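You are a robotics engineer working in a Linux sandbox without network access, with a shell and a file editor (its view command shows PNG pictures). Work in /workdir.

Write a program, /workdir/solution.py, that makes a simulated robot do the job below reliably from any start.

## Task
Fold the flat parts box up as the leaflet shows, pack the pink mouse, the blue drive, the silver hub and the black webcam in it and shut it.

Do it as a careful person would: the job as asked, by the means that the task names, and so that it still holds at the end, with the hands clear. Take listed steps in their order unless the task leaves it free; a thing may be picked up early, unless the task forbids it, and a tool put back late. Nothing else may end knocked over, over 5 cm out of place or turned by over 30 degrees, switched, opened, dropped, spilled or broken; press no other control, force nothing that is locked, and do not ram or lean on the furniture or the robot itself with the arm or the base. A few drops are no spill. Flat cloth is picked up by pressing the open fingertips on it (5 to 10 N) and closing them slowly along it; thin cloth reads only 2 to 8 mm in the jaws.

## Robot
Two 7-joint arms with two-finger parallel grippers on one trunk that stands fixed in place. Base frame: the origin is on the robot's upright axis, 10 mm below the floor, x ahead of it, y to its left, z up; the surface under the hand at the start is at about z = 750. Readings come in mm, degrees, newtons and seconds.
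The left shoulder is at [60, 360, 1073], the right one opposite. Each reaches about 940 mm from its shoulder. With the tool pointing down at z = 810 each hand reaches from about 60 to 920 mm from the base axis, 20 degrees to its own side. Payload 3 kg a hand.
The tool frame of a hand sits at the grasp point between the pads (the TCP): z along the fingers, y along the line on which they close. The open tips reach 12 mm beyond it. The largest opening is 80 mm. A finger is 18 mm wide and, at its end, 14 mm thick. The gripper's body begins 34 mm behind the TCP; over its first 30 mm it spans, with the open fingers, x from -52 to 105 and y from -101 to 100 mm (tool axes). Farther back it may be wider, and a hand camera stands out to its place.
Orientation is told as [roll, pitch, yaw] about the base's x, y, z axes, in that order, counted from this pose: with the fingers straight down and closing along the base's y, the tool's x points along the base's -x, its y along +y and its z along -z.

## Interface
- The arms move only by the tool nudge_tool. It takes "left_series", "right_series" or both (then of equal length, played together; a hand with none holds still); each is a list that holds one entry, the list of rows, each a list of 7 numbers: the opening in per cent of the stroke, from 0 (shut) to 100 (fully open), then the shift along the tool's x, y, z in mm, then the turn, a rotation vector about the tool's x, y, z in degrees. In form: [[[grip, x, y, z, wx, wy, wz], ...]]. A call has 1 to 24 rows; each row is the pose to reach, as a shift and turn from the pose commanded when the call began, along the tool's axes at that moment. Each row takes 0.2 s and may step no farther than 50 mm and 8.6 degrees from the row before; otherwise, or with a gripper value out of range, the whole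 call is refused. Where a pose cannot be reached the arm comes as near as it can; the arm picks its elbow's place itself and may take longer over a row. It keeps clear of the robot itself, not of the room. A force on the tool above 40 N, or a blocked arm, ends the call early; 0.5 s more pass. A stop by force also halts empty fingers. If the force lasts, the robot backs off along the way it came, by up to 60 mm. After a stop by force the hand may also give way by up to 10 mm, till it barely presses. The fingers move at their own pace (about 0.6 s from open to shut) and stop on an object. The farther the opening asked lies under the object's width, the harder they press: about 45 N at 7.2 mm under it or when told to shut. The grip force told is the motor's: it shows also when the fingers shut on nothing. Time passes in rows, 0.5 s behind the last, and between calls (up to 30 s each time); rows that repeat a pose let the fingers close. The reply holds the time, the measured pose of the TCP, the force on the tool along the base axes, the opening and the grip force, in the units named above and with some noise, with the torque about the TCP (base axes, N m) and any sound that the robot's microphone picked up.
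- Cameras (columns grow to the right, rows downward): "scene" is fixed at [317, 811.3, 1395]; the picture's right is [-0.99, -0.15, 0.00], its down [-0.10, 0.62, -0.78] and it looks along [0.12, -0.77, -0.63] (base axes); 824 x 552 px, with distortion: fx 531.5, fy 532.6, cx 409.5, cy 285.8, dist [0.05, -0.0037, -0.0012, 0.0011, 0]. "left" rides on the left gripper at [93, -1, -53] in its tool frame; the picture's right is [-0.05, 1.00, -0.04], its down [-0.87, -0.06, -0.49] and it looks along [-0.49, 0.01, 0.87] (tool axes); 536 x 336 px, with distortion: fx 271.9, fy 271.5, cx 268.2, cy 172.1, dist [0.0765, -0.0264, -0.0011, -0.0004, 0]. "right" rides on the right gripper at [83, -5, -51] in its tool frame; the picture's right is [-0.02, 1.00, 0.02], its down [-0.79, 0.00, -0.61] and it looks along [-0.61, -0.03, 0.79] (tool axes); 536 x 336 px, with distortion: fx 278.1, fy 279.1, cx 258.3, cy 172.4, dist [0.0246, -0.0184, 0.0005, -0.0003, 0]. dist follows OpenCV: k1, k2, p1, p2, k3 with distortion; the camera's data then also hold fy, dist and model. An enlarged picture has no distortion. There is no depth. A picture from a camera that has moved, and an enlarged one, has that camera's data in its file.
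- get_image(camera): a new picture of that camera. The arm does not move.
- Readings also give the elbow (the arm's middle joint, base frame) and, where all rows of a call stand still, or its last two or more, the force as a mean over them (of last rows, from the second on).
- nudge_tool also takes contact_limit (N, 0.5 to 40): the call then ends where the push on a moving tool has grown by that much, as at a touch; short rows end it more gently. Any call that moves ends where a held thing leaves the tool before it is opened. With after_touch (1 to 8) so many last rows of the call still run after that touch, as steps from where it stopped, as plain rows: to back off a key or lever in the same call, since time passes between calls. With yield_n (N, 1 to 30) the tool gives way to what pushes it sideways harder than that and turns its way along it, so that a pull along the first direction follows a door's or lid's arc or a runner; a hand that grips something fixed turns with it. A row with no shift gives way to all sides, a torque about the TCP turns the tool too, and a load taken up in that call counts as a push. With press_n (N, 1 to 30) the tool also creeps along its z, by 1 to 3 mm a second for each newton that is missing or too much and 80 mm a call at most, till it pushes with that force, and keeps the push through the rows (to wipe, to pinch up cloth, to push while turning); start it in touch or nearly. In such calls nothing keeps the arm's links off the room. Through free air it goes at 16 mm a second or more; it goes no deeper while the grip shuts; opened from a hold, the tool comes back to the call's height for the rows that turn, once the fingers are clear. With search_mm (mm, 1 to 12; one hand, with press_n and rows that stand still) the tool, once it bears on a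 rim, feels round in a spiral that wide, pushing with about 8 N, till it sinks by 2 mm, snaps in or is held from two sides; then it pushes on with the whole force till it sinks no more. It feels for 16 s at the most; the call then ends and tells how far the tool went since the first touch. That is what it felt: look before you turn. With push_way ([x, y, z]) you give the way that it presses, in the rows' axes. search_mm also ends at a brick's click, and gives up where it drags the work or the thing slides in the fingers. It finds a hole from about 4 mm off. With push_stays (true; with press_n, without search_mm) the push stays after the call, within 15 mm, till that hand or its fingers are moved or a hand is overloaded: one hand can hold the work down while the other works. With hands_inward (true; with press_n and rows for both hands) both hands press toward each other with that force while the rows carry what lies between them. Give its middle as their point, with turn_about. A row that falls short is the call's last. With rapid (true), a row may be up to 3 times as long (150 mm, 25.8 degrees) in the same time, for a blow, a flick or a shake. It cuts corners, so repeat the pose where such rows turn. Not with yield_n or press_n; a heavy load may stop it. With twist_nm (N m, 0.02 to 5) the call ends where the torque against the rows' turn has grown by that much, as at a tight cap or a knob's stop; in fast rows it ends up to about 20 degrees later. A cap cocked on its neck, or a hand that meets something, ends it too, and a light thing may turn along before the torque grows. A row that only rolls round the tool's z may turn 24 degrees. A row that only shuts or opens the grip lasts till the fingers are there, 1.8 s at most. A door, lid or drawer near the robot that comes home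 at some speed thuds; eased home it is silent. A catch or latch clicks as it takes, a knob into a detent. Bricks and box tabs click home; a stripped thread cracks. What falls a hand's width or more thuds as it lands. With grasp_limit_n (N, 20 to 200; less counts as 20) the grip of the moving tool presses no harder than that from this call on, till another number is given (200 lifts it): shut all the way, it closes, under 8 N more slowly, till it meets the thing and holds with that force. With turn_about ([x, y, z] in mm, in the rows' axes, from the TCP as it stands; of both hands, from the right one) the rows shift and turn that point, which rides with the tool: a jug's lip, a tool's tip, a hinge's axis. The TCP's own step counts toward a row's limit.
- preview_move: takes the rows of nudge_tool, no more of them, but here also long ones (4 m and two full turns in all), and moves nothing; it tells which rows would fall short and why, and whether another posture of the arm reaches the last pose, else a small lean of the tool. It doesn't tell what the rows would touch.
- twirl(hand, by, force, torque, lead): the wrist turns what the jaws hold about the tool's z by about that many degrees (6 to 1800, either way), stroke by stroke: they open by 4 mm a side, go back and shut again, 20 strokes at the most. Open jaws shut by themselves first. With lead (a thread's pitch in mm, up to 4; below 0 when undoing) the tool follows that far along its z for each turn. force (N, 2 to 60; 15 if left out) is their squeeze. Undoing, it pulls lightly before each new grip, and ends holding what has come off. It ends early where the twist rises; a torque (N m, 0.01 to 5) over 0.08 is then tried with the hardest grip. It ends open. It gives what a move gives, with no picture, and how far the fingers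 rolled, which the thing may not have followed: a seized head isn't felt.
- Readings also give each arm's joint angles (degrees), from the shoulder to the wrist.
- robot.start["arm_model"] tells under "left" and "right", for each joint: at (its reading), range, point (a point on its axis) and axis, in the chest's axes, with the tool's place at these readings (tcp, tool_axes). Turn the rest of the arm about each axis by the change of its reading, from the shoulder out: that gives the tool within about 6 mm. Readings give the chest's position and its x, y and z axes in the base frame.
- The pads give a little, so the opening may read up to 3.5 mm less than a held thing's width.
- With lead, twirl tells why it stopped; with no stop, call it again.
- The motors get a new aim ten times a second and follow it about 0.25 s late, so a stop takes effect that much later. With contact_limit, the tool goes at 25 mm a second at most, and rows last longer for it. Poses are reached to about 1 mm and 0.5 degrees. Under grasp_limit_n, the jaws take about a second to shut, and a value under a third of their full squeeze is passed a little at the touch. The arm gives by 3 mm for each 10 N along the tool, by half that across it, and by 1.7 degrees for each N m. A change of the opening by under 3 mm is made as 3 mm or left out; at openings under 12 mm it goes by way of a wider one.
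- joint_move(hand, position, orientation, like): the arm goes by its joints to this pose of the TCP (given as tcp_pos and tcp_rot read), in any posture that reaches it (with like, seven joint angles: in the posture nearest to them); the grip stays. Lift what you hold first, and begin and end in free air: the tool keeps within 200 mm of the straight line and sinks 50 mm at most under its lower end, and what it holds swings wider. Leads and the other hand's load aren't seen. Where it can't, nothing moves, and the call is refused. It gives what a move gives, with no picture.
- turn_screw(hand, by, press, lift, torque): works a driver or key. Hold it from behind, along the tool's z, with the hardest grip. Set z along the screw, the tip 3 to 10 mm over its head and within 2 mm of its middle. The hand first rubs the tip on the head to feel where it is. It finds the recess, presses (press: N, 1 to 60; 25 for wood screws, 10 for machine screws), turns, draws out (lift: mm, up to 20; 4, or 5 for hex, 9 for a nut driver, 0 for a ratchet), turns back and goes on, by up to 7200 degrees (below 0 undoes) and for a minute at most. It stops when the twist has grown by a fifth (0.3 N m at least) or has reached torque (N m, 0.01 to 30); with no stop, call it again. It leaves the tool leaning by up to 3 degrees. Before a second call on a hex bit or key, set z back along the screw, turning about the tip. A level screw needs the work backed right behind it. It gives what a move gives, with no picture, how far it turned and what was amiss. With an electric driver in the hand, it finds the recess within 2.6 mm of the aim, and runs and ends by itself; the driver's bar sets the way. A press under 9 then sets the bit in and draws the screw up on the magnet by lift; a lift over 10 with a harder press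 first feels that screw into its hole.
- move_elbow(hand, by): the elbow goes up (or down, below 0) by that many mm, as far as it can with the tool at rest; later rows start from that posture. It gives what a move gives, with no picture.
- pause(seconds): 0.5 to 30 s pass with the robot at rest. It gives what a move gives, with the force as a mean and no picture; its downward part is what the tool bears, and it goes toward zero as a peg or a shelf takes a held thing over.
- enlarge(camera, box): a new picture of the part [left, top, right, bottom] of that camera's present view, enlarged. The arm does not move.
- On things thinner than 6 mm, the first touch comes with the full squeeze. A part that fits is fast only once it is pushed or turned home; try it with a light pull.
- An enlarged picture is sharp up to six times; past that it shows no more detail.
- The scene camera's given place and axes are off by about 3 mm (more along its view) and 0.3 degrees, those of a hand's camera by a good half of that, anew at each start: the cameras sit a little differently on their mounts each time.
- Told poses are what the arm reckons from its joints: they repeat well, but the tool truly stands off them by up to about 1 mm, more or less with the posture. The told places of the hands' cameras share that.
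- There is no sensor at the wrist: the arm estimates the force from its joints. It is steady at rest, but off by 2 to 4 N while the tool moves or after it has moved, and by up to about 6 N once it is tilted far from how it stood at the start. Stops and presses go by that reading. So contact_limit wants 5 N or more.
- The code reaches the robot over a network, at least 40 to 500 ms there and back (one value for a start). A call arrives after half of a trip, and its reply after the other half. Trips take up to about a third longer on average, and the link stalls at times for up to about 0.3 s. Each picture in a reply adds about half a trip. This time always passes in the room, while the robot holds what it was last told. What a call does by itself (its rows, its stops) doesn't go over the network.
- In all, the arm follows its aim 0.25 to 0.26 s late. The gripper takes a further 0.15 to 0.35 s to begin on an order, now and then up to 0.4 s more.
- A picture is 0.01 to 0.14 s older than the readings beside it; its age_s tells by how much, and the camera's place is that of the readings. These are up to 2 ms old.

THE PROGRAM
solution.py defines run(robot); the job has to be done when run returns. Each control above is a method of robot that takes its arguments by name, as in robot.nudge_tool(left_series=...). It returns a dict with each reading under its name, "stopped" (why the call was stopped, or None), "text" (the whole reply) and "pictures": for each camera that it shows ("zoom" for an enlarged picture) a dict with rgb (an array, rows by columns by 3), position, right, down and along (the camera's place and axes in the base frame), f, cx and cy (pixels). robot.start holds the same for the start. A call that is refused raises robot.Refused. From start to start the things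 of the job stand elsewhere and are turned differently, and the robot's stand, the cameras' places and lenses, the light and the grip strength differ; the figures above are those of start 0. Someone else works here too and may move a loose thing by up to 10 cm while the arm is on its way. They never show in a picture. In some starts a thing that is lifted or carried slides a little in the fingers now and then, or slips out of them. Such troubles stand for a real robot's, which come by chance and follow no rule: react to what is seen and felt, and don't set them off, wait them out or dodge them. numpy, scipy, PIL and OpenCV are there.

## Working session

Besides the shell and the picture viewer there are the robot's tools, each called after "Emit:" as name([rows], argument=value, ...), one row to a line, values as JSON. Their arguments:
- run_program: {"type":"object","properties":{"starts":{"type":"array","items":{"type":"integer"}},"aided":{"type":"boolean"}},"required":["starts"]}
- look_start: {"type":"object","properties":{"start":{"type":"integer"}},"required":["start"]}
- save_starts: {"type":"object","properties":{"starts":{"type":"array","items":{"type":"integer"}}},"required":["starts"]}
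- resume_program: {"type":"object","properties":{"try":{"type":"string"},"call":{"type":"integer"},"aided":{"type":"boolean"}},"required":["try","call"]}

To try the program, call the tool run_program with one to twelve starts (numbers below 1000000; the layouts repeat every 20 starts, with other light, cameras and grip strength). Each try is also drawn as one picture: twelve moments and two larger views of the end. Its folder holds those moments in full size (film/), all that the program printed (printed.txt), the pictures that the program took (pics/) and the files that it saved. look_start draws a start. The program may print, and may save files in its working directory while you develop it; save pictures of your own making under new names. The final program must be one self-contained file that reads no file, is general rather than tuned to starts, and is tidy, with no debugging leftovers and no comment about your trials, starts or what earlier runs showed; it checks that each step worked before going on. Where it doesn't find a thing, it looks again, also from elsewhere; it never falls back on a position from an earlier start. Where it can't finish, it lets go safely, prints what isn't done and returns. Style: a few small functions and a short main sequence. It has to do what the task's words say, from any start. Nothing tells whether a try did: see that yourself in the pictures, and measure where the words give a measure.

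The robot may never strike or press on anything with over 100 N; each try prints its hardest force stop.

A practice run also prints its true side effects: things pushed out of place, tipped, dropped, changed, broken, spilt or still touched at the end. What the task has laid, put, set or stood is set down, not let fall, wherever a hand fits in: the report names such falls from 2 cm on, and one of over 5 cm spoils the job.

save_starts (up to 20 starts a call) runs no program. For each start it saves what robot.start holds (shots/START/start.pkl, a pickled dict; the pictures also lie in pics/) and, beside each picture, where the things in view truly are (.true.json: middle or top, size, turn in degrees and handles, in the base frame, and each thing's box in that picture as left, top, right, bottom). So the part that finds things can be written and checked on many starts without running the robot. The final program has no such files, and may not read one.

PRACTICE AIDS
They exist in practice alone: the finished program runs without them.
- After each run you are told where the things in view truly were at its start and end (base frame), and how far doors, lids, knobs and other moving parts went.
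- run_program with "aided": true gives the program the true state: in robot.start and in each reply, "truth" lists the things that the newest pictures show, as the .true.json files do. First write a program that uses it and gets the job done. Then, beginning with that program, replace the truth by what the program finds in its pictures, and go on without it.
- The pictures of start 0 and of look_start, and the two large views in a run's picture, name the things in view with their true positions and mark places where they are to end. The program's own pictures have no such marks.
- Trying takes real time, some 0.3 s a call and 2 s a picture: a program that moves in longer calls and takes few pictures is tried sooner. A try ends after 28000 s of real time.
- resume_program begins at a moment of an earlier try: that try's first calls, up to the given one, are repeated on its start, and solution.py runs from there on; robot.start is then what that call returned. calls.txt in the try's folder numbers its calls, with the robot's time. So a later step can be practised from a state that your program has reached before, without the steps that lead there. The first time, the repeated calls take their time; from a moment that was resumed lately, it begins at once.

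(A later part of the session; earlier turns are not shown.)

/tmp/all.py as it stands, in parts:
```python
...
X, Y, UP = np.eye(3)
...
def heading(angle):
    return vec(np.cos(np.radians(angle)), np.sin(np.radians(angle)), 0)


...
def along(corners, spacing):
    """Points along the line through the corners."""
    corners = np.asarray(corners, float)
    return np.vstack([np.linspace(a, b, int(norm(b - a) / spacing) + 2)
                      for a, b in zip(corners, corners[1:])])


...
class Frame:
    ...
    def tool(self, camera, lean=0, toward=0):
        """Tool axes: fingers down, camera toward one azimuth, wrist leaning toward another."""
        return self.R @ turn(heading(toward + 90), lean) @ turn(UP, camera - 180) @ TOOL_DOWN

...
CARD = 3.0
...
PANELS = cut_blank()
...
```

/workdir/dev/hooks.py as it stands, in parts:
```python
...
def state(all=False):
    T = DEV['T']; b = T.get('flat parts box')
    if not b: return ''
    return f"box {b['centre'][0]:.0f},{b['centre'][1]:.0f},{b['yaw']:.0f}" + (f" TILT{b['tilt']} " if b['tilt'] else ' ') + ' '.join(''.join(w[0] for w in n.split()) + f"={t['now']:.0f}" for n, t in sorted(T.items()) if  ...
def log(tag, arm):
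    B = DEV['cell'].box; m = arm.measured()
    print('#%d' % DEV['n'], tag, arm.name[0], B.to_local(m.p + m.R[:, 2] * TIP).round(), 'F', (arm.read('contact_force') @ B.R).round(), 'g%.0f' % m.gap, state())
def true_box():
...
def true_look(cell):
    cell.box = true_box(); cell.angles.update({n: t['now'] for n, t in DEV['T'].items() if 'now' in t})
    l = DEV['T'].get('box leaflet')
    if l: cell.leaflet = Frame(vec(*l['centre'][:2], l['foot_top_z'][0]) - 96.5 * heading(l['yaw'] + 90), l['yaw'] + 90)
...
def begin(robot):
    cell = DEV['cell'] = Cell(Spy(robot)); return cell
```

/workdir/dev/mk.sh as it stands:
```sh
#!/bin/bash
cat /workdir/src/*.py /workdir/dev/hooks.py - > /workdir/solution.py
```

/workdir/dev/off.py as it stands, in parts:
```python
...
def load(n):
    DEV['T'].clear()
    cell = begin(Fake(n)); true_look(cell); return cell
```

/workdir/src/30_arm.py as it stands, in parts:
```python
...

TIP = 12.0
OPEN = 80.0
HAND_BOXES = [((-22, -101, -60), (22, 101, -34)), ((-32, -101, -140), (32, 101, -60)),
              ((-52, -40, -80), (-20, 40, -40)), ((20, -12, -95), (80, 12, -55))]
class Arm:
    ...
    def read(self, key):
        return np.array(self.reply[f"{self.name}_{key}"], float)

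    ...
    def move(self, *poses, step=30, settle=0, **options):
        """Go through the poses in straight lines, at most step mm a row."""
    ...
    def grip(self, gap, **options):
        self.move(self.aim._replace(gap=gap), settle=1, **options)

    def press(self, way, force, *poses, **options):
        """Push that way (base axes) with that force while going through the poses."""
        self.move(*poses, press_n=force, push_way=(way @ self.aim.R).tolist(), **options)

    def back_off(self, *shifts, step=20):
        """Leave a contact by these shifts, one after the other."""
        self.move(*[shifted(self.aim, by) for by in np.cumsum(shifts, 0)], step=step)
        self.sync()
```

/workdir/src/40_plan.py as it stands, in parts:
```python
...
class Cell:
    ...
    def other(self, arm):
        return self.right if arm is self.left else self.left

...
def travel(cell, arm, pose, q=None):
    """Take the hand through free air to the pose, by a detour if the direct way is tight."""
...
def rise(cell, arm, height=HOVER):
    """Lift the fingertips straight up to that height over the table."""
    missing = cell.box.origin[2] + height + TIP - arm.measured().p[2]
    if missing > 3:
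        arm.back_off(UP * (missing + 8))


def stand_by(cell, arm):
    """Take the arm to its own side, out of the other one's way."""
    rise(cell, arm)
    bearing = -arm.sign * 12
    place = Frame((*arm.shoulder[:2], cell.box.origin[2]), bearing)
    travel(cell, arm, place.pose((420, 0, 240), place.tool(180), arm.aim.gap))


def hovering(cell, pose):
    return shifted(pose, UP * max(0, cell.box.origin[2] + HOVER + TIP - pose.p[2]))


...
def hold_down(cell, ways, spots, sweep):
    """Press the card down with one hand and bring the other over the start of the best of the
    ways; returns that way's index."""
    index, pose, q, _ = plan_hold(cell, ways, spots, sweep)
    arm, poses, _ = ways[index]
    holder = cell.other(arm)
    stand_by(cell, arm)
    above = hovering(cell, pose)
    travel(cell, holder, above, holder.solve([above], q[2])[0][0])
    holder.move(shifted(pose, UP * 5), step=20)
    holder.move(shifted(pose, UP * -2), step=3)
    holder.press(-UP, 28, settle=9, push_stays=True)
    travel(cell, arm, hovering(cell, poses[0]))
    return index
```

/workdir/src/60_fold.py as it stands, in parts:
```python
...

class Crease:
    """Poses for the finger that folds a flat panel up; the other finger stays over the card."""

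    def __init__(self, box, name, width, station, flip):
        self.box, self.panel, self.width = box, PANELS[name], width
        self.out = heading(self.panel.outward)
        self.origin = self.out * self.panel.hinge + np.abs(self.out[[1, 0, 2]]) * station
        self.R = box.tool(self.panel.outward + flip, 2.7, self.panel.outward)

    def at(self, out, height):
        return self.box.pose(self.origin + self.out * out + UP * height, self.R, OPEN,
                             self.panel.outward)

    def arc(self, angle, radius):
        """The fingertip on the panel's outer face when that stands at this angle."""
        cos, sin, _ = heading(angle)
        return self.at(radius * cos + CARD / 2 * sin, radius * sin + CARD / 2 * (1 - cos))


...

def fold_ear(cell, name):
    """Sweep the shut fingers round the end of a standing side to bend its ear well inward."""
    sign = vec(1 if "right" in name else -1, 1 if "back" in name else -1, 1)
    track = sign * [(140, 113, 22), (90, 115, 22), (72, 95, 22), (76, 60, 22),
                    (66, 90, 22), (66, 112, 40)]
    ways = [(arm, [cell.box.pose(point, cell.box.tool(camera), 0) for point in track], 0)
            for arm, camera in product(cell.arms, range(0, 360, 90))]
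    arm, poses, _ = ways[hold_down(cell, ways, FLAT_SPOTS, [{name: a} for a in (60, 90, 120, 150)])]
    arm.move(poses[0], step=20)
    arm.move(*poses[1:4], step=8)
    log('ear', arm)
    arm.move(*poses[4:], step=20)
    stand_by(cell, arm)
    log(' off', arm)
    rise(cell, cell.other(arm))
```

```bash
cd /workdir && ls pics runs/032_start14 runs/032_start14/film; cat dev/leaf.py; python3 -c "
import json
t=json.load(open('shots/14/pics/000_scene.true.json'))
for x in t['things']: print(x)
" | cut -c1-420
```

```text
pics:
leaf.png
m.png
m0.png
m1.png
maps.png
ortho.png
ortho_raw.png

runs/032_start14:
calls.txt
film
film.png
pics
printed.txt
solution.py

runs/032_start14/film:
00_0s.png
01_6s.png
02_6s.png
03_12s.png
04_17s.png
05_17s.png
06_23s.png
07_23s.png
08_29s.png
09_34s.png
10_34s.png
11_35s.png
import cv2,numpy as np,json,glob
d=sorted(glob.glob('runs/*_start12'))[-1]
ims=[]
for i in range(1,9):
    im=cv2.imread(f'{d}/pics/{i:03d}_zoom.png')
    h,w=im.shape[:2]
    M=cv2.getRotationMatrix2D((w/2,h/2),40,1.0)
    im=cv2.warpAffine(im,M,(w,h))[40:500,150:680]
    ims.append(np.clip(im*1.7,0,255).astype(np.uint8))
cv2.imwrite('pics/leaf.png',np.vstack([np.hstack(ims[:4]),np.hstack(ims[4:])]))
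{'name': 'flat parts box', 'centre': [458.0, 160.0, 745.0], 'size': [203.0, 163.0, 3.0], 'yaw': -8.0, 'tilt': 0, 'foot_top_z': [743.0, 746.0], 'box': [344, 275, 507, 375]}
{'name': 'pink mouse', 'centre': [379.0, -285.0, 759.0], 'size': [54.0, 91.0, 31.0], 'yaw': -151.0, 'tilt': 0, 'foot_top_z': [743.0, 774.0], 'box': [547, 195, 575, 224]}
{'name': 'flat parts box inside', 'top': [459.0, 162.0, 746.0], 'size': [176.0, 126.0], 'yaw': -8.0}
{'name': 'blue drive', 'centre': [465.0, -179.0, 752.0], 'size': [78.0, 47.0, 17.0], 'yaw': 73.0, 'tilt': 0, 'foot_top_z': [743.0, 760.0], 'box': [482, 210, 523, 237]}
{'name': 'silver hub', 'centre': [340.0, -162.0, 752.0], 'size': [84.0, 29.0, 17.0], 'yaw': 83.0, 'tilt': 0, 'foot_top_z': [743.0, 760.0], 'box': [544, 228, 577, 257]}
{'name': 'black webcam', 'centre': [654.0, -156.0, 756.0], 'size': [70.0, 29.0, 26.0], 'yaw': 141.0, 'tilt': 0, 'foot_top_z': [743.0, 769.0], 'box': [404, 192, 427, 217]}
{'name': 'box leaflet', 'centre': [772.0, 241.0, 876.0], 'size': [420.0, 193.0, 265.0], 'yaw': -85.0, 'tilt': 0, 'foot_top_z': [743.0, 1009.0], 'box': [52, 96, 351, 392]}
{'name': 'flat parts box right side', 'centre': [581.0, 143.0, 745.0], 'moves': 'turns', 'axis': [-0.14, -0.99, 0.0], 'pivot': [559.0, 146.0, 745.0], 'now': 0.0, 'shut_open': [90.0, 0.0], 'box': [325, 267, 405, 322]}
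{'name': 'flat parts box right back ear', 'centre': [596.0, 246.0, 745.0], 'handles': [[594.0, 265.0, 745.0]], 'moves': 'turns', 'axis': [0.99, -0.14, 0.0], 'pivot': [593.0, 220.0, 745.0], 'now': 0.0, 'shut_open': [90.0, 0.0], 'box': [306, 311, 344, 338]}
{'name': 'flat parts box right front ear', 'centre': [566.0, 37.0, 745.0], 'handles': [[559.0, 16.0, 745.0]], 'moves': 'turns', 'axis': [-0.99, 0.14, 0.0], 'pivot': [571.0, 65.0, 745.0], 'now': -0.0, 'shut_open': [90.0, 0.0], 'box': [387, 255, 424, 275]}
{'name': 'flat parts box back wall', 'centre': [473.0, 263.0, 745.0], 'moves': 'turns', 'axis': [0.99, -0.14, 0.0], 'pivot': [470.0, 241.0, 745.0], 'now': -0.0, 'shut_open': [90.0, 0.0], 'box': [323, 321, 449, 394]}
{'name': 'flat parts box front wall', 'centre': [444.0, 57.0, 745.0], 'moves': 'turns', 'axis': [-0.99, 0.14, 0.0], 'pivot': [447.0, 79.0, 745.0], 'now': -0.0, 'shut_open': [90.0, 0.0], 'box': [407, 263, 521, 317]}
{'name': 'flat parts box right lid wing', 'centre': [600.0, 348.0, 745.0], 'handles': [[613.0, 357.0, 745.0]], 'moves': 'turns', 'axis': [-0.14, -0.99, 0.0], 'pivot': [583.0, 348.0, 745.0], 'now': 0.0, 'shut_open': [90.0, 0.0], 'box': [240, 338, 323, 394]}
{'name': 'flat parts box wall top', 'centre': [440.0, 31.0, 745.0], 'moves': 'turns', 'axis': [-0.99, 0.14, 0.0], 'pivot': [441.0, 35.0, 745.0], 'now': -0.0, 'shut_open': [90.0, 0.0], 'box': [424, 262, 521, 303]}
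{'name': 'flat parts box inner wall', 'centre': [437.0, 6.0, 745.0], 'handles': [[435.0, -8.0, 745.0]], 'moves': 'turns', 'axis': [-0.99, 0.14, 0.0], 'pivot': [440.0, 28.0, 745.0], 'now': 0.0, 'shut_open': [90.0, 0.0], 'box': [426, 252, 532, 301]}
{'name': 'flat parts box lid', 'centre': [487.0, 361.0, 745.0], 'moves': 'turns', 'axis': [0.99, -0.14, 0.0], 'pivot': [476.0, 286.0, 745.0], 'now': 0.0, 'shut_open': [90.0, 0.0], 'box': [246, 338, 428, 468]}
```

View /workdir/start0/pics/000_scene.png

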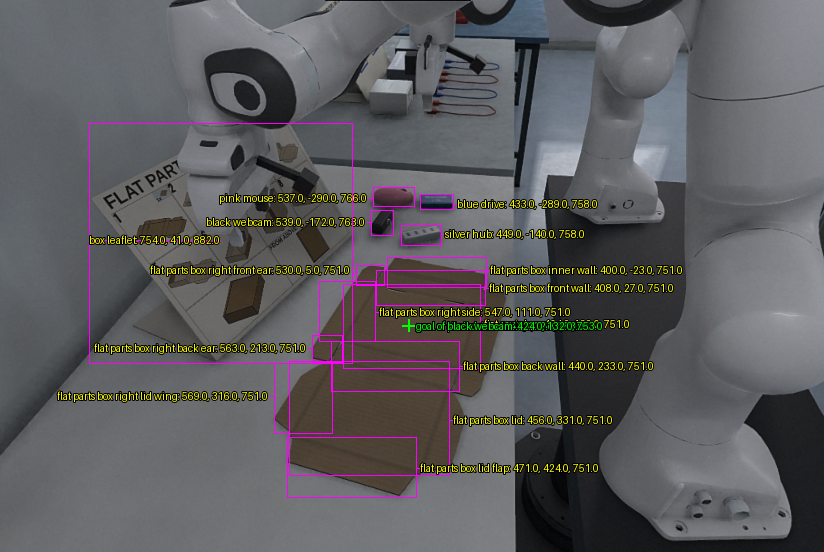

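View /workdir/pics/maps.png

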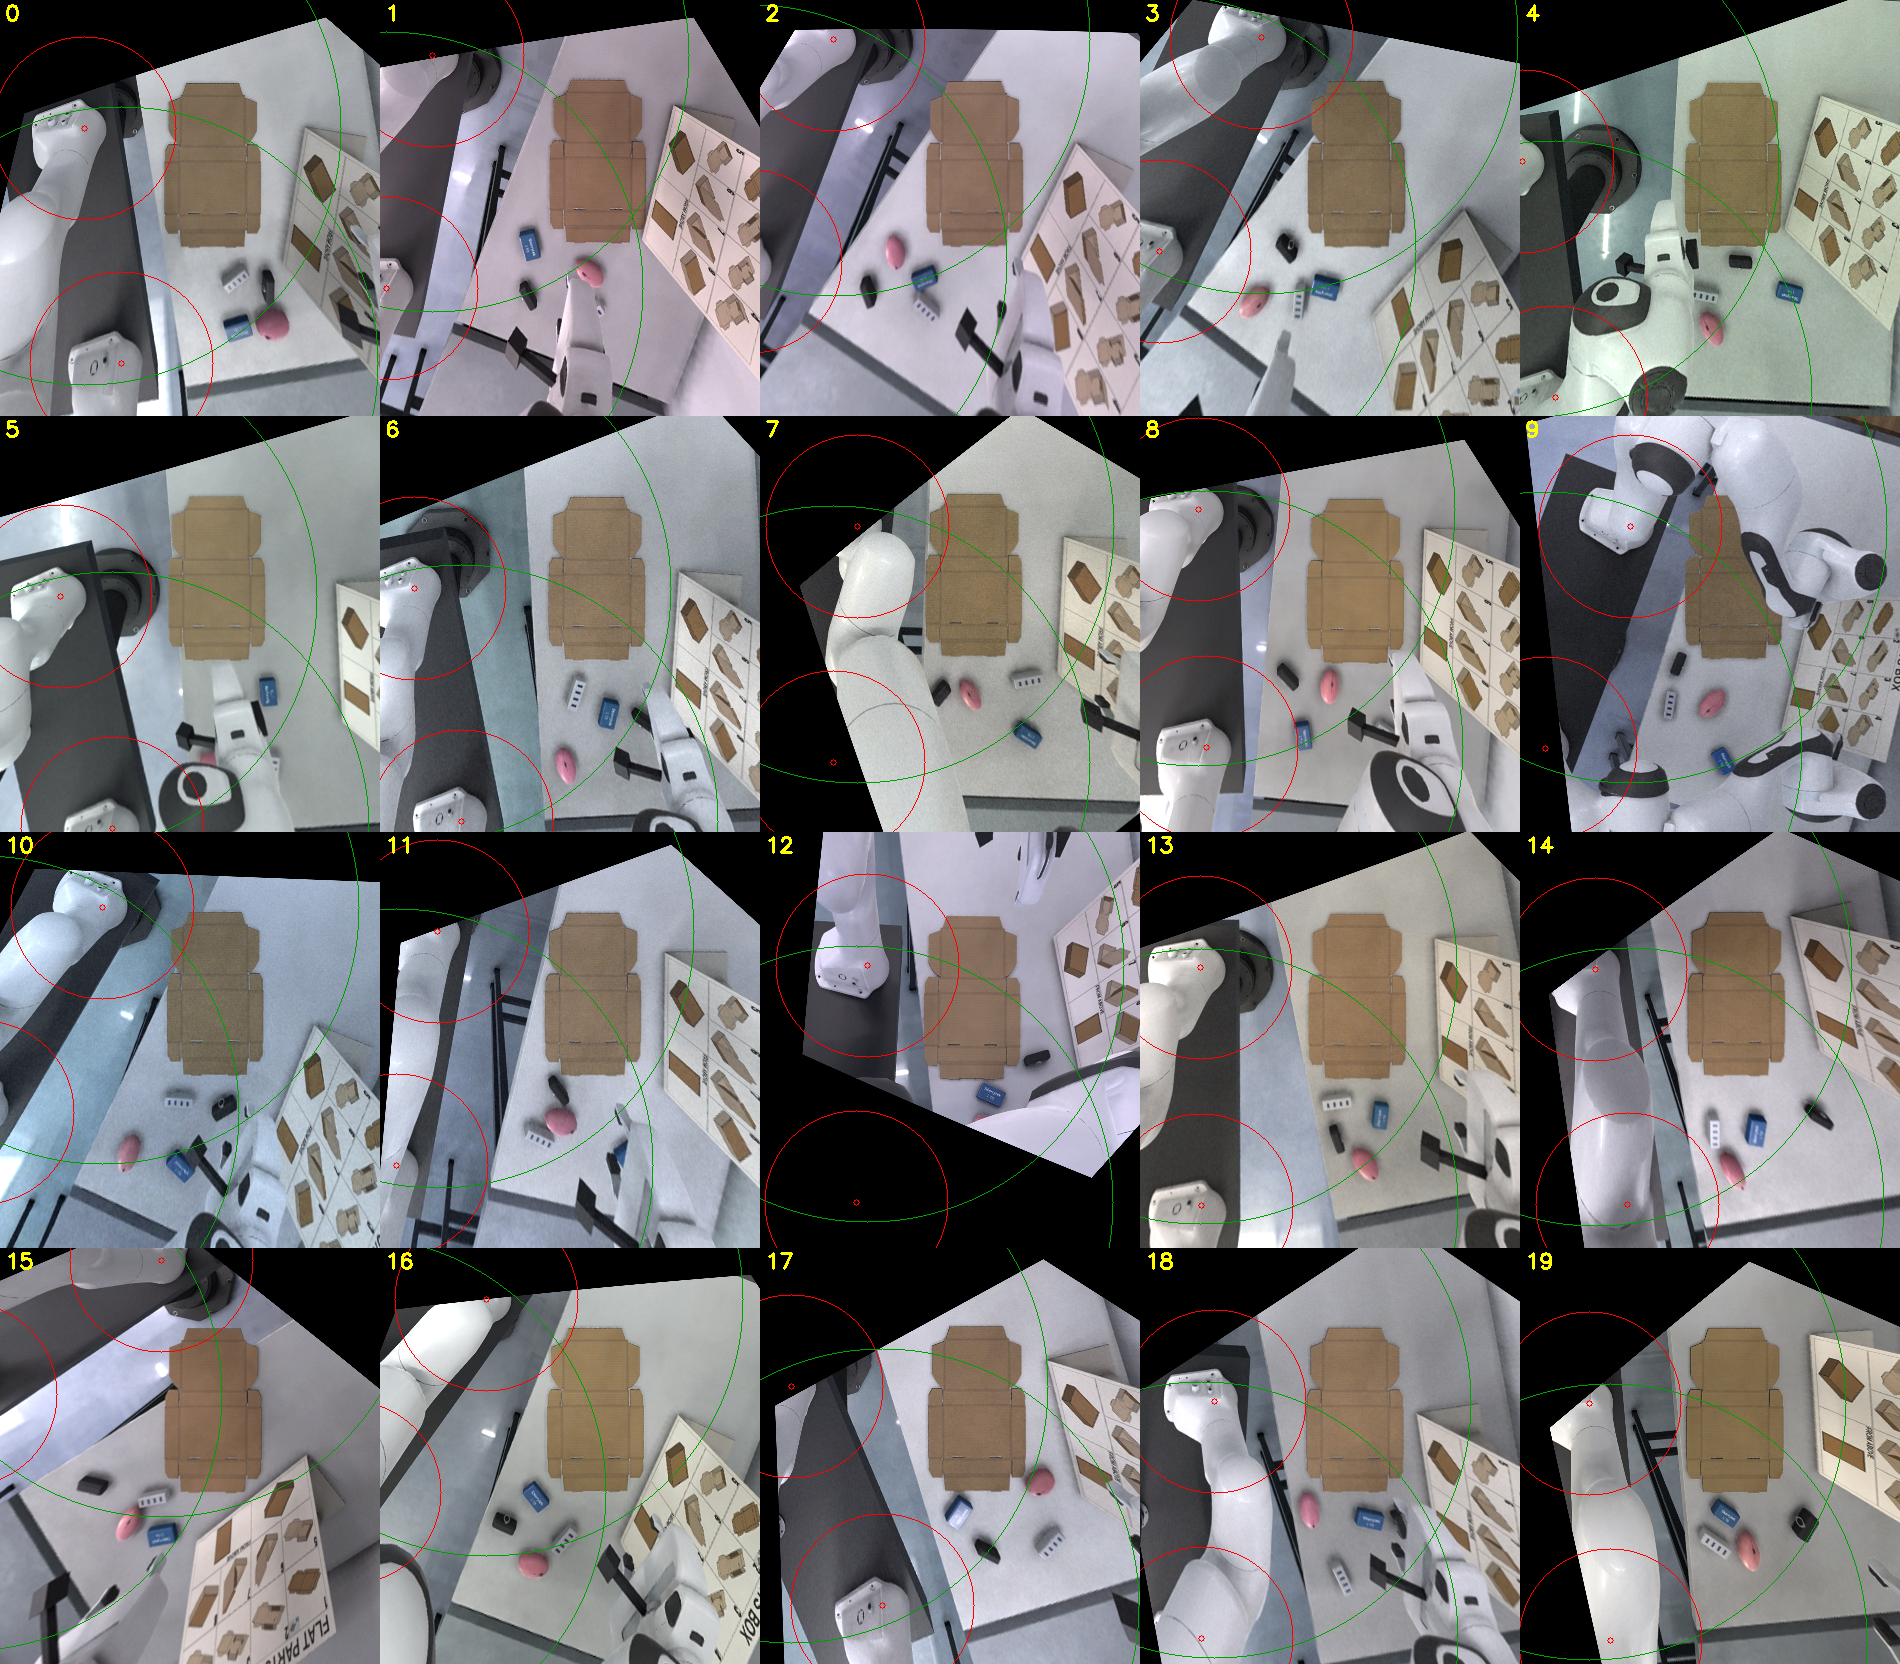

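View /workdir/pics/leaf.png

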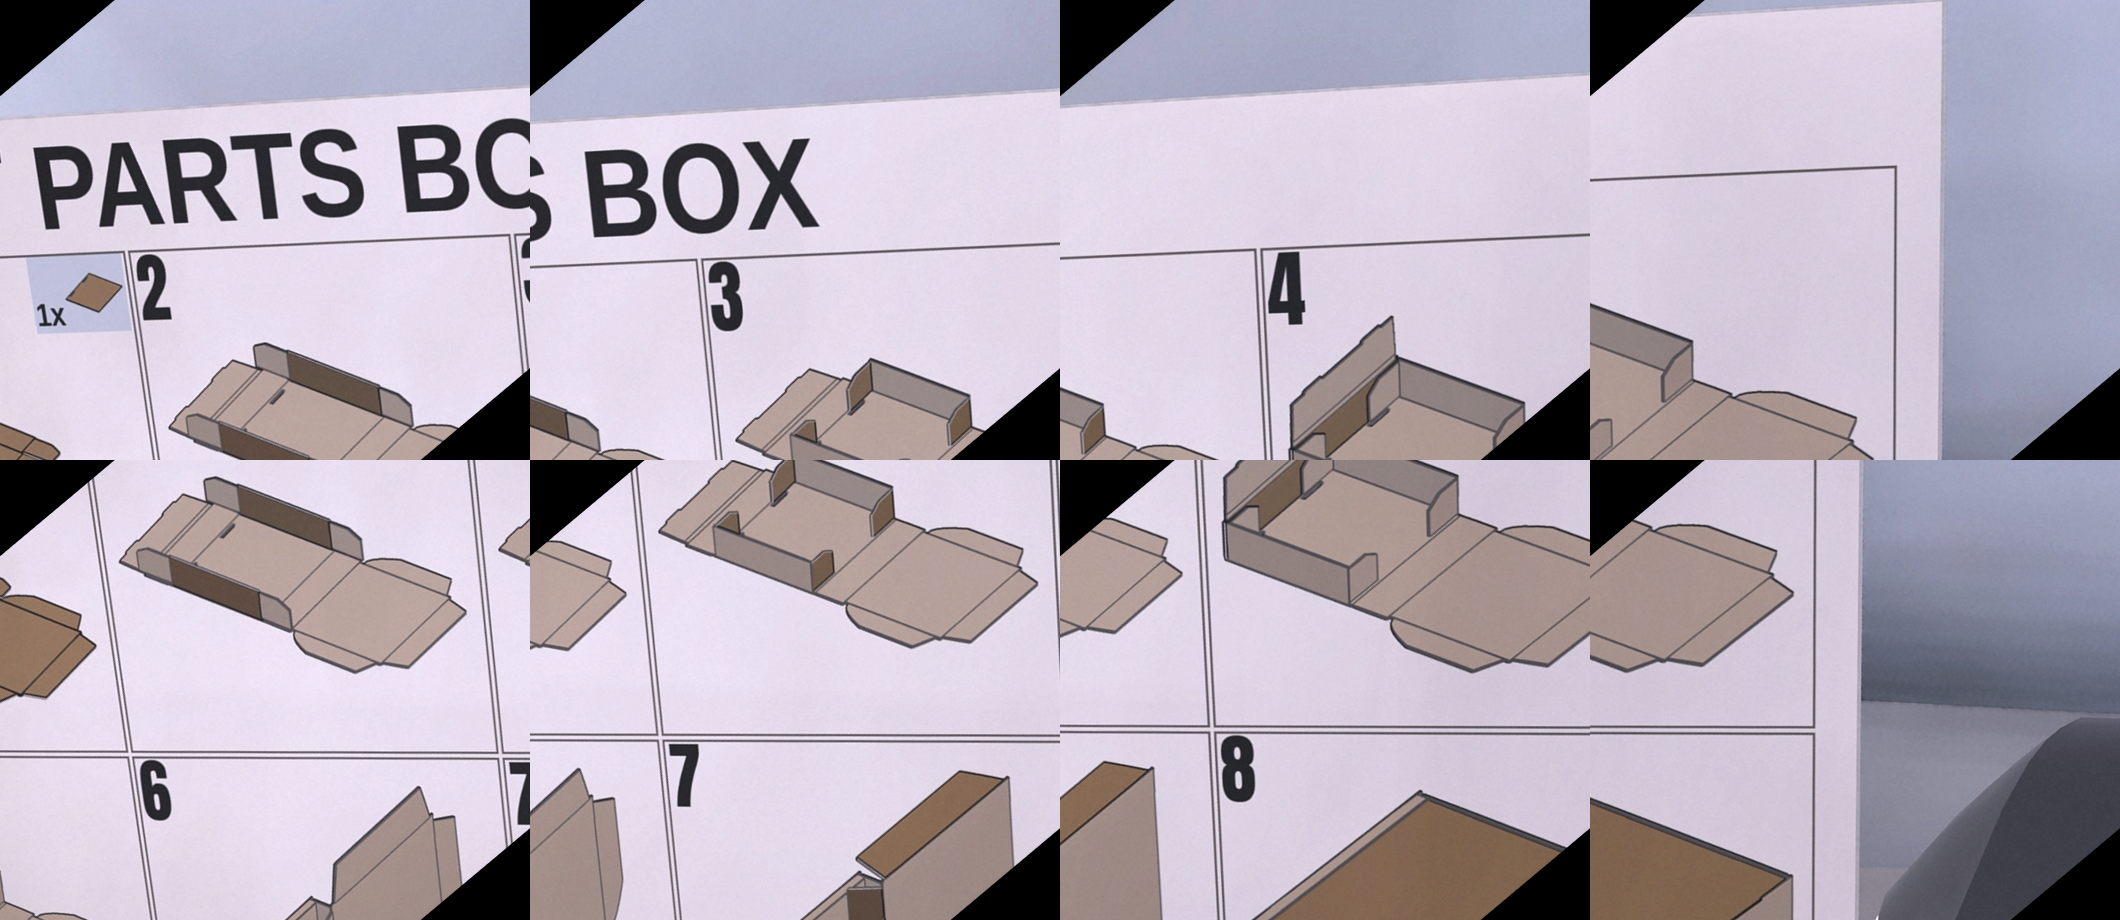

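```bash
cd /workdir && cat runs/032_start14/printed.txt | cut -c1-200 | head -40
```

```text
6 pinch [113.5  -0.1   1.9] F [ 3.7  4.  28. ] gap 73.1 grip 8.8 -0.0 [462.0, 160.0, 745.0] -8.0
7 3 [113.3   0.1   4.2] F [ 5.4  3.4 29.8] gap 72.7 grip 15.5 5.8 [462.0, 160.0, 745.0] -8.0
8 6 [112.9  -0.1   6.3] F [ 7.5  3.5 30. ] gap 72.4 grip 17.8 10.9 [462.0, 159.0, 745.0] -8.0
9 9 [112.4  -0.4   8.5] F [ 8.1  1.4 27.4] gap 71.6 grip 18.7 15.7 [462.0, 159.0, 745.0] -8.0
10 12 [111.9  -0.4  10.7] F [ 7.3  3.1 26.8] gap 71.3 grip 17.1 21.3 [462.0, 159.0, 745.0] -8.0
11 15 [110.9  -0.1  12.9] F [ 6.8  2.  28.9] gap 70.2 grip 16.7 26.8 [462.0, 159.0, 745.0] -8.0
12 18 [109.9  -0.3  14.8] F [ 4.2  3.6 31.9] gap 69.1 grip 19.2 32.4 [462.0, 159.0, 745.0] -8.0
13 21 [108.2  -0.3  17.5] F [ 2.3  2.5 30.1] gap 67.7 grip 17.3 38.8 [462.0, 159.0, 745.0] -8.0
14 24 [107.9  -0.3  20.6] F [ 3.2  3.  31.8] gap 62.3 grip 16.9 45.1 [462.0, 159.0, 745.0] -8.0
16 off [104.6   0.7  36.2] F [ 2.8 -0.4 -1.7] gap 79.6 grip 0.1 18.6 [450.0, 162.0, 745.0] -8.0
19 pinch [112.5  -1.1   2.4] F [ 3.7  2.9 26.1] gap 71.6 grip 4.6 18.6 [453.0, 161.0, 745.0] -8.0
20 3 [111.5  -1.2   4.6] F [ 2.4  3.5 28.9] gap 69.8 grip 7.6 24.1 [453.0, 161.0, 745.0] -8.0
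21 6 [110.9  -1.2   6.6] F [ 1.   3.2 29.4] gap 69.1 grip 12.4 29.8 [453.0, 161.0, 745.0] -8.0
   #22 stopped in row 2 (left hand): the force on the tool passed its limit at 50 N (the readings are from after the stop); the commanded pose is now the measured one
Traceback (most recent call last):
  File "solution.py", line 606, in run
    arm.press(-UP, 28, P(-42 + 1.5 * k, 3 * k, 70.7 - 3.05 * k, 1), settle=1); show(3 * k)
    ~~~~~~~~~^^^^^^^^^^^^^^^^^^^^^^^^^^^^^^^^^^^^^^^^^^^^^^^^^^^^^^^^^^^^^^^^
  File "solution.py", line 291, in press
    self.move(*poses, press_n=force, push_way=(way @ self.aim.R).tolist(), **options)
    ~~~~~~~~~^^^^^^^^^^^^^^^^^^^^^^^^^^^^^^^^^^^^^^^^^^^^^^^^^^^^^^^^^^^^^^^^^^^^^^^^
  File "solution.py", line 274, in move
    self.check()
    ~~~~~~~~~~^^
  File "solution.py", line 280, in check
    raise Trouble(f"the {self.name} arm: {problem}")
<run_path>.Trouble: the left arm: stopped in row 2 (left hand): the force on the tool passed its limit at 50 N (the readings are from after the stop); the commanded pose is now the measured one
```

```bash
cd /workdir
python3 - <<'E'
import re
s=open('src/60_fold.py').read()
a=s.index('class Crease'); b=s.index('def fold_ear')
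s=s[:a]+'''ROLL, LEVEL, ANCHOR_FORCE = 27.0, -2.0, 28.0


class Crease:
    """Poses of a hand that folds a flat panel: one fingertip stands on the card inside the
    crease and the hand rolls about it, while the other finger takes the panel along."""

    def __init__(self, box, name, width, station, flip):
        panel = PANELS[name]
        self.box, self.width, self.outward, self.flip = box, width, panel.outward, flip
        self.inset = min(FINGER + OPEN - width - 4, 48)
        self.wide = self.inset - FINGER + width + 4
        self.out = heading(panel.outward)
        self.anchor = self.out * (panel.hinge - self.inset) + np.abs(self.out[[1, 0, 2]]) * station

    def pose(self, roll, gap, height=1):
        cos, sin, _ = heading(roll) * (FINGER + gap / 2)
        R = self.box.tool(self.outward + self.flip, -roll, self.outward)
        return self.box.pose(self.anchor + self.out * cos + UP * (height + sin), R, gap)

    def lifting(self, roll, edge_height):
        """Pinching the panel's edge, which lies that high on the pad."""
        cos, sin, _ = heading(roll) * self.inset
        reach = np.sqrt(max(self.width ** 2 - (sin + edge_height) ** 2, 200))
        return self.pose(roll, cos + reach - FINGER - 7)

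    def bending_gap(self, angle):
        """The opening at which the rolled hand has bent the panel over to that angle."""
        roll = ROLL + LEVEL
        offset = self.inset * heading(angle)[1] + CARD / 2 * (1 + heading(angle)[0])
        return offset / heading(angle - roll)[1] - FINGER


def anchored(arm, poses, squeeze=20):
    arm.press(-UP, ANCHOR_FORCE, *poses, push_stays=True, grasp_limit_n=squeeze)


def lift_edge(arm, crease, edge_height):
    """Pinch the panel's edge, roll it up and let it spring back part of the way."""
    rolls = [LEVEL] * 4 + list(np.linspace(0, ROLL, 12)) + [ROLL]
    anchored(arm, [crease.pose(LEVEL, crease.wide)] * 4
             + [crease.lifting(roll, edge_height) for roll in rolls])
    log('lifted', arm)


def slide_finger(arm, crease, gap, squeeze):
    gaps = np.linspace(arm.aim.gap, gap, int(abs(arm.aim.gap - gap) / 4) + 1)
    anchored(arm, [crease.pose(ROLL, g) for g in (*gaps[1:], gap, gap)], squeeze)
    log('slid', arm)


def fold_panel(cell, arm, crease, angle):
    """Take a flat panel off the table and bend it over to that angle."""
    travel(cell, arm, hovering(cell, crease.pose(LEVEL, crease.wide)))
    arm.move(crease.pose(LEVEL, crease.wide, 9), step=20)
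    arm.move(crease.pose(LEVEL, crease.wide), step=3)
    lift_edge(arm, crease, 0)
    slide_finger(arm, crease, crease.wide, 20)
    lift_edge(arm, crease, crease.width / 3)
    slide_finger(arm, crease, crease.bending_gap(angle), 35)
    slide_finger(arm, crease, crease.wide - 10, 35)
    arm.back_off(UP * 15, step=5)
    rise(cell, arm)
    log(' off', arm)


'''+s[b:]
open('src/60_fold.py','w').write(s)
s=open('src/30_arm.py').read()
s=s.replace("TIP = 12.0\n","TIP = 12.0\nFINGER = 13.0\n")
open('src/30_arm.py','w').write(s)
s=open('src/40_plan.py').read()
s=s.replace("holder.press(-UP, 28,","holder.press(-UP, 20,")
open('src/40_plan.py','w').write(s)
s=open('dev/hooks.py').read()
s=s.replace("'g%.0f' % m.gap, state())","'g%.0f/%.0f:%.0fN' % (m.gap, arm.aim.gap, arm.read('grip_force')), state())")
open('dev/hooks.py','w').write(s)
E
dev/mk.sh <<'E'
def run(robot):
    cell = begin(robot); true_look(cell)
    for arm, name, flip in ((cell.left, 'right side', 90), (cell.right, 'left side', 90)):
        stand_by(cell, cell.other(arm)); true_look(cell)
        fold_panel(cell, arm, Crease(cell.box, name, 45, 0, flip), 140)
E
```

```text
(no output)
```

Emit:
run_program(starts=[13,14], aided=true)

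```text
start 13: the program crashed; ended at 14 s after 5 calls; force stops 1, the hardest at 43 N; side effects: sp box is still touched; picture: runs/033_start13/film.png
truly, at the start (base frame, mm): flat parts box middle [526.0, 209.0, 736.0], turned 0.0 degrees; pink mouse middle [547.0, -215.0, 749.0], turned -137.0 degrees; flat parts box inside top [526.0, 211.0, 737.0], turned 0.0 degrees; blue drive middle [591.0, -72.0, 743.0], turned 83.0 degrees; silver hub middle [462.0, -30.0, 743.0], turned -172.0 degrees; black webcam middle [462.0, -137.0, 747.0], turned 110.0 degrees; flat parts box right back ear middle [650.0, 312.0, 736.0], turned to 0.0 degrees (shut 90.0, open 0.0); flat parts box right side middle [650.0, 209.0, 736.0], turned to 0.0 degrees (shut 90.0, open 0.0); box leaflet middle [861.0, 247.0, 867.0], turned -88.0 degrees; flat parts box back wall middle [527.0, 314.0, 736.0], turned to -0.0 degrees (shut 90.0, open 0.0); flat parts box right lid wing middle [641.0, 415.0, 736.0], turned to 0.0 degrees (shut 90.0, open 0.0); flat parts box lid middle [527.0, 413.0, 736.0], turned to 0.0 degrees (shut 90.0, open 0.0); flat parts box right front ear middle [649.0, 102.0, 736.0], turned to -0.0 degrees (shut 90.0, open 0.0); flat parts box front wall middle [525.0, 105.0, 736.0], turned to -0.0 degrees (shut 90.0, open 0.0); flat parts box wall top middle [525.0, 79.0, 736.0], turned to -0.0 degrees (shut 90.0, open 0.0); flat parts box left back ear middle [403.0, 314.0, 736.0], turned to 0.0 degrees (shut 90.0, open 0.0)
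truly, at the end (base frame, mm): flat parts box middle [523.0, 207.0, 736.0], turned -1.0 degrees; pink mouse middle [547.0, -215.0, 749.0], turned -137.0 degrees; flat parts box inside top [523.0, 209.0, 737.0], turned -1.0 degrees; blue drive middle [591.0, -72.0, 743.0], turned 83.0 degrees; flat parts box right side middle [646.0, 206.0, 744.0], turned to 20.2 degrees (shut 90.0, open 0.0); flat parts box right back ear middle [647.0, 310.0, 744.0], turned to 0.0 degrees (shut 90.0, open 0.0); flat parts box right front ear middle [645.0, 99.0, 744.0], turned to 0.0 degrees (shut 90.0, open 0.0); flat parts box back wall middle [524.0, 311.0, 736.0], turned to 0.0 degrees (shut 90.0, open 0.0); flat parts box front wall middle [522.0, 103.0, 736.0], turned to 0.0 degrees (shut 90.0, open 0.0); flat parts box wall top middle [522.0, 77.0, 736.0], turned to 0.0 degrees (shut 90.0, open 0.0); flat parts box inner wall middle [522.0, 52.0, 736.0], turned to 0.0 degrees (shut 90.0, open 0.0); flat parts box right lid wing middle [639.0, 412.0, 736.0], turned to 0.0 degrees (shut 90.0, open 0.0); flat parts box lid middle [525.0, 410.0, 736.0], turned to -0.0 degrees (shut 90.0, open 0.0); flat parts box left side middle [399.0, 208.0, 736.0], turned to 0.0 degrees (shut 90.0, open 0.0); box leaflet middle [861.0, 247.0, 867.0], turned -88.0 degrees; flat parts box left back ear middle [400.0, 312.0, 736.0], turned to 0.1 degrees (shut 90.0, open 0.0)
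truly, parts that move: flat parts box right back ear turns from 90 (shut) to 0 (open) degrees: 0 at the start, 0 to 0 on the way, 0 at the end; flat parts box right side turns from 90 (shut) to 0 (open) degrees: 0 at the start, 0 to 20.2 on the way, 20.2 at the end; flat parts box back wall turns from 90 (shut) to 0 (open) degrees: -0 at the start, -0 to -0 on the way, 0 at the end; flat parts box right lid wing turns from 90 (shut) to 0 (open) degrees: 0 at the start, 0 to 0 on the way, 0 at the end; flat parts box lid turns from 90 (shut) to 0 (open) degrees: 0 at the start, 0 to 0 on the way, -0 at the end; flat parts box right front ear turns from 90 (shut) to 0 (open) degrees: -0 at the start, -0 to -0 on the way, 0 at the end; flat parts box front wall turns from 90 (shut) to 0 (open) degrees: -0 at the start, -0 to -0 on the way, 0 at the end; flat parts box wall top turns from 90 (shut) to 0 (open) degrees: -0 at the start, -0 to -0 on the way, 0 at the end
   #5 stopped in row 21 (left hand): the force on the tool passed its limit at 43 N (the readings are from after the stop); the commanded pose is now the measured one
Traceback (most recent call last):
  File "solution.py", line 607, in run
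    fold_panel(cell, arm, Crease(cell.box, name, 45, 0, flip), 140)
    ~~~~~~~~~~^^^^^^^^^^^^^^^^^^^^^^^^^^^^^^^^^^^^^^^^^^^^^^^^^^^^^
  File "solution.py", line 528, in fold_panel
    lift_edge(arm, crease, 0)
    ~~~~~~~~~^^^^^^^^^^^^^^^^
  File "solution.py", line 512, in lift_edge
    anchored(arm, [crease.pose(LEVEL, crease.wide)] * 4
    ~~~~~~~~^^^^^^^^^^^^^^^^^^^^^^^^^^^^^^^^^^^^^^^^^^^
  File "solution.py", line 506, in anchored
    arm.press(-UP, ANCHOR_FORCE, *poses, push_stays=True, grasp_limit_n=squeeze)
    ~~~~~~~~~^^^^^^^^^^^^^^^^^^^^^^^^^^^^^^^^^^^^^^^^^^^^^^^^^^^^^^^^^^^^^^^^^^^
  File "solution.py", line 292, in press
    self.move(*poses, press_n=force, push_way=(way @ self.aim.R).tolist(), **options)
    ~~~~~~~~~^^^^^^^^^^^^^^^^^^^^^^^^^^^^^^^^^^^^^^^^^^^^^^^^^^^^^^^^^^^^^^^^^^^^^^^^
  File "solution.py", line 275, in move
    self.check()
    ~~~~~~~~~~^^
  File "solution.py", line 281, in check
    raise Trouble(f"the {self.name} arm: {problem}")
<run_path>.Trouble: the left arm: stopped in row 21 (left hand): the force on the tool passed its limit at 43 N (the readings are from after the stop); the commanded pose is now the measured one

start 14: the program crashed; ended at 13 s after 6 calls; force stops 1, the hardest at 42 N; side effects: sp box is still touched; picture: runs/033_start14/film.png
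truly, at the start (base frame, mm): flat parts box middle [458.0, 160.0, 745.0], turned -8.0 degrees; pink mouse middle [379.0, -285.0, 759.0], turned -151.0 degrees; flat parts box inside top [459.0, 162.0, 746.0], turned -8.0 degrees; blue drive middle [465.0, -179.0, 752.0], turned 73.0 degrees; silver hub middle [340.0, -162.0, 752.0], turned 83.0 degrees; black webcam middle [654.0, -156.0, 756.0], turned 141.0 degrees; box leaflet middle [772.0, 241.0, 876.0], turned -85.0 degrees; flat parts box right side middle [581.0, 143.0, 745.0], turned to 0.0 degrees (shut 90.0, open 0.0); flat parts box right back ear middle [596.0, 246.0, 745.0], turned to 0.0 degrees (shut 90.0, open 0.0); flat parts box right front ear middle [566.0, 37.0, 745.0], turned to -0.0 degrees (shut 90.0, open 0.0); flat parts box back wall middle [473.0, 263.0, 745.0], turned to -0.0 degrees (shut 90.0, open 0.0); flat parts box front wall middle [444.0, 57.0, 745.0], turned to -0.0 degrees (shut 90.0, open 0.0); flat parts box right lid wing middle [600.0, 348.0, 745.0], turned to 0.0 degrees (shut 90.0, open 0.0); flat parts box wall top middle [440.0, 31.0, 745.0], turned to -0.0 degrees (shut 90.0, open 0.0); flat parts box inner wall middle [437.0, 6.0, 745.0], turned to 0.0 degrees (shut 90.0, open 0.0); flat parts box lid middle [487.0, 361.0, 745.0], turned to 0.0 degrees (shut 90.0, open 0.0)
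truly, at the end (base frame, mm): flat parts box middle [459.0, 159.0, 745.0], turned -8.0 degrees; pink mouse middle [379.0, -285.0, 759.0], turned -151.0 degrees; flat parts box inside top [459.0, 161.0, 746.0], turned -8.0 degrees; blue drive middle [465.0, -179.0, 752.0], turned 73.0 degrees; silver hub middle [340.0, -162.0, 752.0], turned 83.0 degrees; black webcam middle [654.0, -156.0, 756.0], turned 141.0 degrees; flat parts box right side middle [581.0, 141.0, 751.0], turned to 15.2 degrees (shut 90.0, open 0.0); flat parts box right back ear middle [595.0, 244.0, 751.0], turned to 0.0 degrees (shut 90.0, open 0.0); flat parts box right front ear middle [566.0, 36.0, 751.0], turned to 0.0 degrees (shut 90.0, open 0.0); flat parts box back wall middle [474.0, 262.0, 745.0], turned to 0.0 degrees (shut 90.0, open 0.0); flat parts box front wall middle [444.0, 56.0, 745.0], turned to 0.1 degrees (shut 90.0, open 0.0); flat parts box wall top middle [440.0, 30.0, 745.0], turned to 0.0 degrees (shut 90.0, open 0.0); flat parts box inner wall middle [437.0, 5.0, 745.0], turned to 0.0 degrees (shut 90.0, open 0.0); flat parts box right lid wing middle [601.0, 347.0, 745.0], turned to 0.0 degrees (shut 90.0, open 0.0); flat parts box left side middle [336.0, 177.0, 745.0], turned to 0.0 degrees (shut 90.0, open 0.0); flat parts box lid middle [488.0, 360.0, 745.0], turned to -0.0 degrees (shut 90.0, open 0.0)
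truly, parts that move: flat parts box right side turns from 90 (shut) to 0 (open) degrees: 0 at the start, 0 to 15.2 on the way, 15.2 at the end; flat parts box right back ear turns from 90 (shut) to 0 (open) degrees: 0 at the start, 0 to 0 on the way, 0 at the end; flat parts box right front ear turns from 90 (shut) to 0 (open) degrees: -0 at the start, -0 to -0 on the way, 0 at the end; flat parts box back wall turns from 90 (shut) to 0 (open) degrees: -0 at the start, -0 to -0 on the way, 0 at the end; flat parts box front wall turns from 90 (shut) to 0 (open) degrees: -0 at the start, -0 to 0.1 on the way, 0.1 at the end; flat parts box right lid wing turns from 90 (shut) to 0 (open) degrees: 0 at the start, 0 to 0 on the way, 0 at the end; flat parts box wall top turns from 90 (shut) to 0 (open) degrees: -0 at the start, -0 to -0 on the way, 0 at the end; flat parts box inner wall turns from 90 (shut) to 0 (open) degrees: 0 at the start, 0 to 0 on the way, 0 at the end
   #6 stopped in row 19 (left hand): the force on the tool passed its limit at 42 N (the readings are from after the stop); the commanded pose is now the measured one
Traceback (most recent call last):
  File "solution.py", line 607, in run
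    fold_panel(cell, arm, Crease(cell.box, name, 45, 0, flip), 140)
    ~~~~~~~~~~^^^^^^^^^^^^^^^^^^^^^^^^^^^^^^^^^^^^^^^^^^^^^^^^^^^^^
  File "solution.py", line 528, in fold_panel
    lift_edge(arm, crease, 0)
    ~~~~~~~~~^^^^^^^^^^^^^^^^
  File "solution.py", line 512, in lift_edge
    anchored(arm, [crease.pose(LEVEL, crease.wide)] * 4
    ~~~~~~~~^^^^^^^^^^^^^^^^^^^^^^^^^^^^^^^^^^^^^^^^^^^
  File "solution.py", line 506, in anchored
    arm.press(-UP, ANCHOR_FORCE, *poses, push_stays=True, grasp_limit_n=squeeze)
    ~~~~~~~~~^^^^^^^^^^^^^^^^^^^^^^^^^^^^^^^^^^^^^^^^^^^^^^^^^^^^^^^^^^^^^^^^^^^
  File "solution.py", line 292, in press
    self.move(*poses, press_n=force, push_way=(way @ self.aim.R).tolist(), **options)
    ~~~~~~~~~^^^^^^^^^^^^^^^^^^^^^^^^^^^^^^^^^^^^^^^^^^^^^^^^^^^^^^^^^^^^^^^^^^^^^^^^
  File "solution.py", line 275, in move
    self.check()
    ~~~~~~~~~~^^
  File "solution.py", line 281, in check
    raise Trouble(f"the {self.name} arm: {problem}")
<run_path>.Trouble: the left arm: stopped in row 19 (left hand): the force on the tool passed its limit at 42 N (the readings are from after the stop); the commanded pose is now the measured one
```

```bash
cd /workdir && ls runs/033_start13/film; cat runs/033_start13/calls.txt | cut -c1-300; python3 -c "
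import cv2,glob,numpy as np
fs=sorted(glob.glob('runs/033_start13/film/*'))
ims=[cv2.imread(f) for f in fs[-4:]]
print(ims[0].shape, cv2.imread('runs/033_start13/film.png').shape)
cv2.imwrite('pics/m.png',np.vstack([np.hstack(ims[:2]),np.hstack(ims[2:])]))"
```

```text
00_0s.png
01_0s.png
02_5s.png
03_5s.png
04_5s.png
05_5s.png
06_13s.png
07_13s.png
08_13s.png
09_13s.png
10_14s.png
11_14s.png
1 2.3 s joint_move
2 5.3 s joint_move
3 7.0 s nudge_tool
4 8.5 s nudge_tool
5 13.4 s nudge_tool
(400, 640, 3) (1000, 1280, 3)
```

View /workdir/pics/m.png

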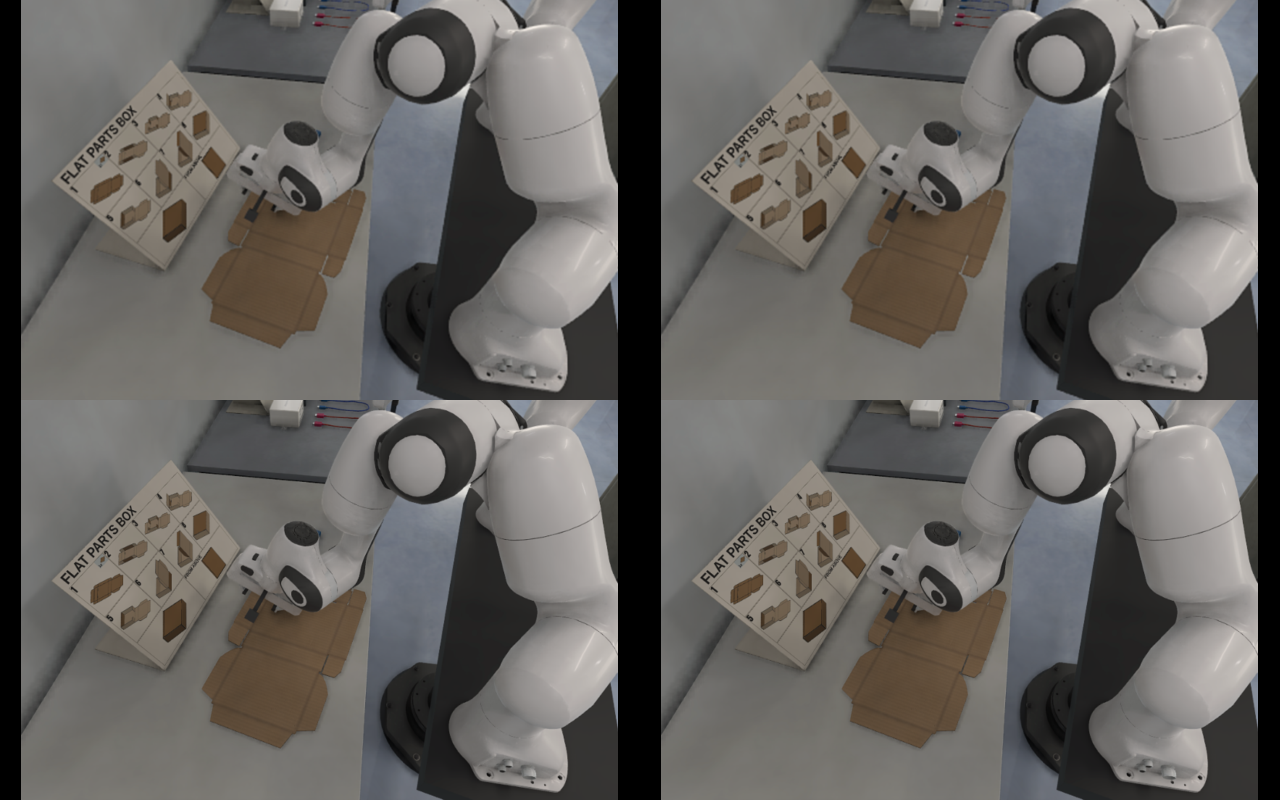

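```bash
cd /workdir && python3 - <<'E'
s=open('dev/hooks.py').read()
s=s.replace("'F', (arm.read","'ln%.0f' % np.degrees(np.arccos(-m.R[2, 2])), 'F', (arm.read")
open('dev/hooks.py','w').write(s)
E
dev/mk.sh <<'E'
def run(robot):
    cell = begin(robot); true_look(cell)
    for arm, name, flip, force, under in ((cell.left, 'right side', 90, 22, 0), (cell.right, 'left side', 90, 22, 2.5)):
        stand_by(cell, cell.other(arm)); true_look(cell)
        crease = Crease(cell.box, name, 45, 0, flip)
        travel(cell, arm, hovering(cell, crease.pose(LEVEL, crease.wide)))
        arm.move(crease.pose(LEVEL, crease.wide, 9), step=20)
        arm.move(crease.pose(LEVEL, crease.wide), step=3); log('touch', arm)
        def L(r): 
            return crease.pose(r, crease.lifting(r, 0).gap + under)
        try:
            arm.press(-UP, force, *[crease.pose(LEVEL, crease.wide)] * 4, *[L(LEVEL)] * 4, push_stays=True, grasp_limit_n=20); log('pinch', arm)
            for a in range(0, 27, 6):
                arm.press(-UP, force, *[L(r) for r in np.linspace(a, a + 6, 5)[1:]], push_stays=True); log('roll %d' % (a + 6), arm); print(arm.read('ft_torque'))
        except Trouble as e:
            log('stop', arm)
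        arm.grip(80); arm.back_off(UP * 20); log('off', arm)
E
```

```text
(no output)
```

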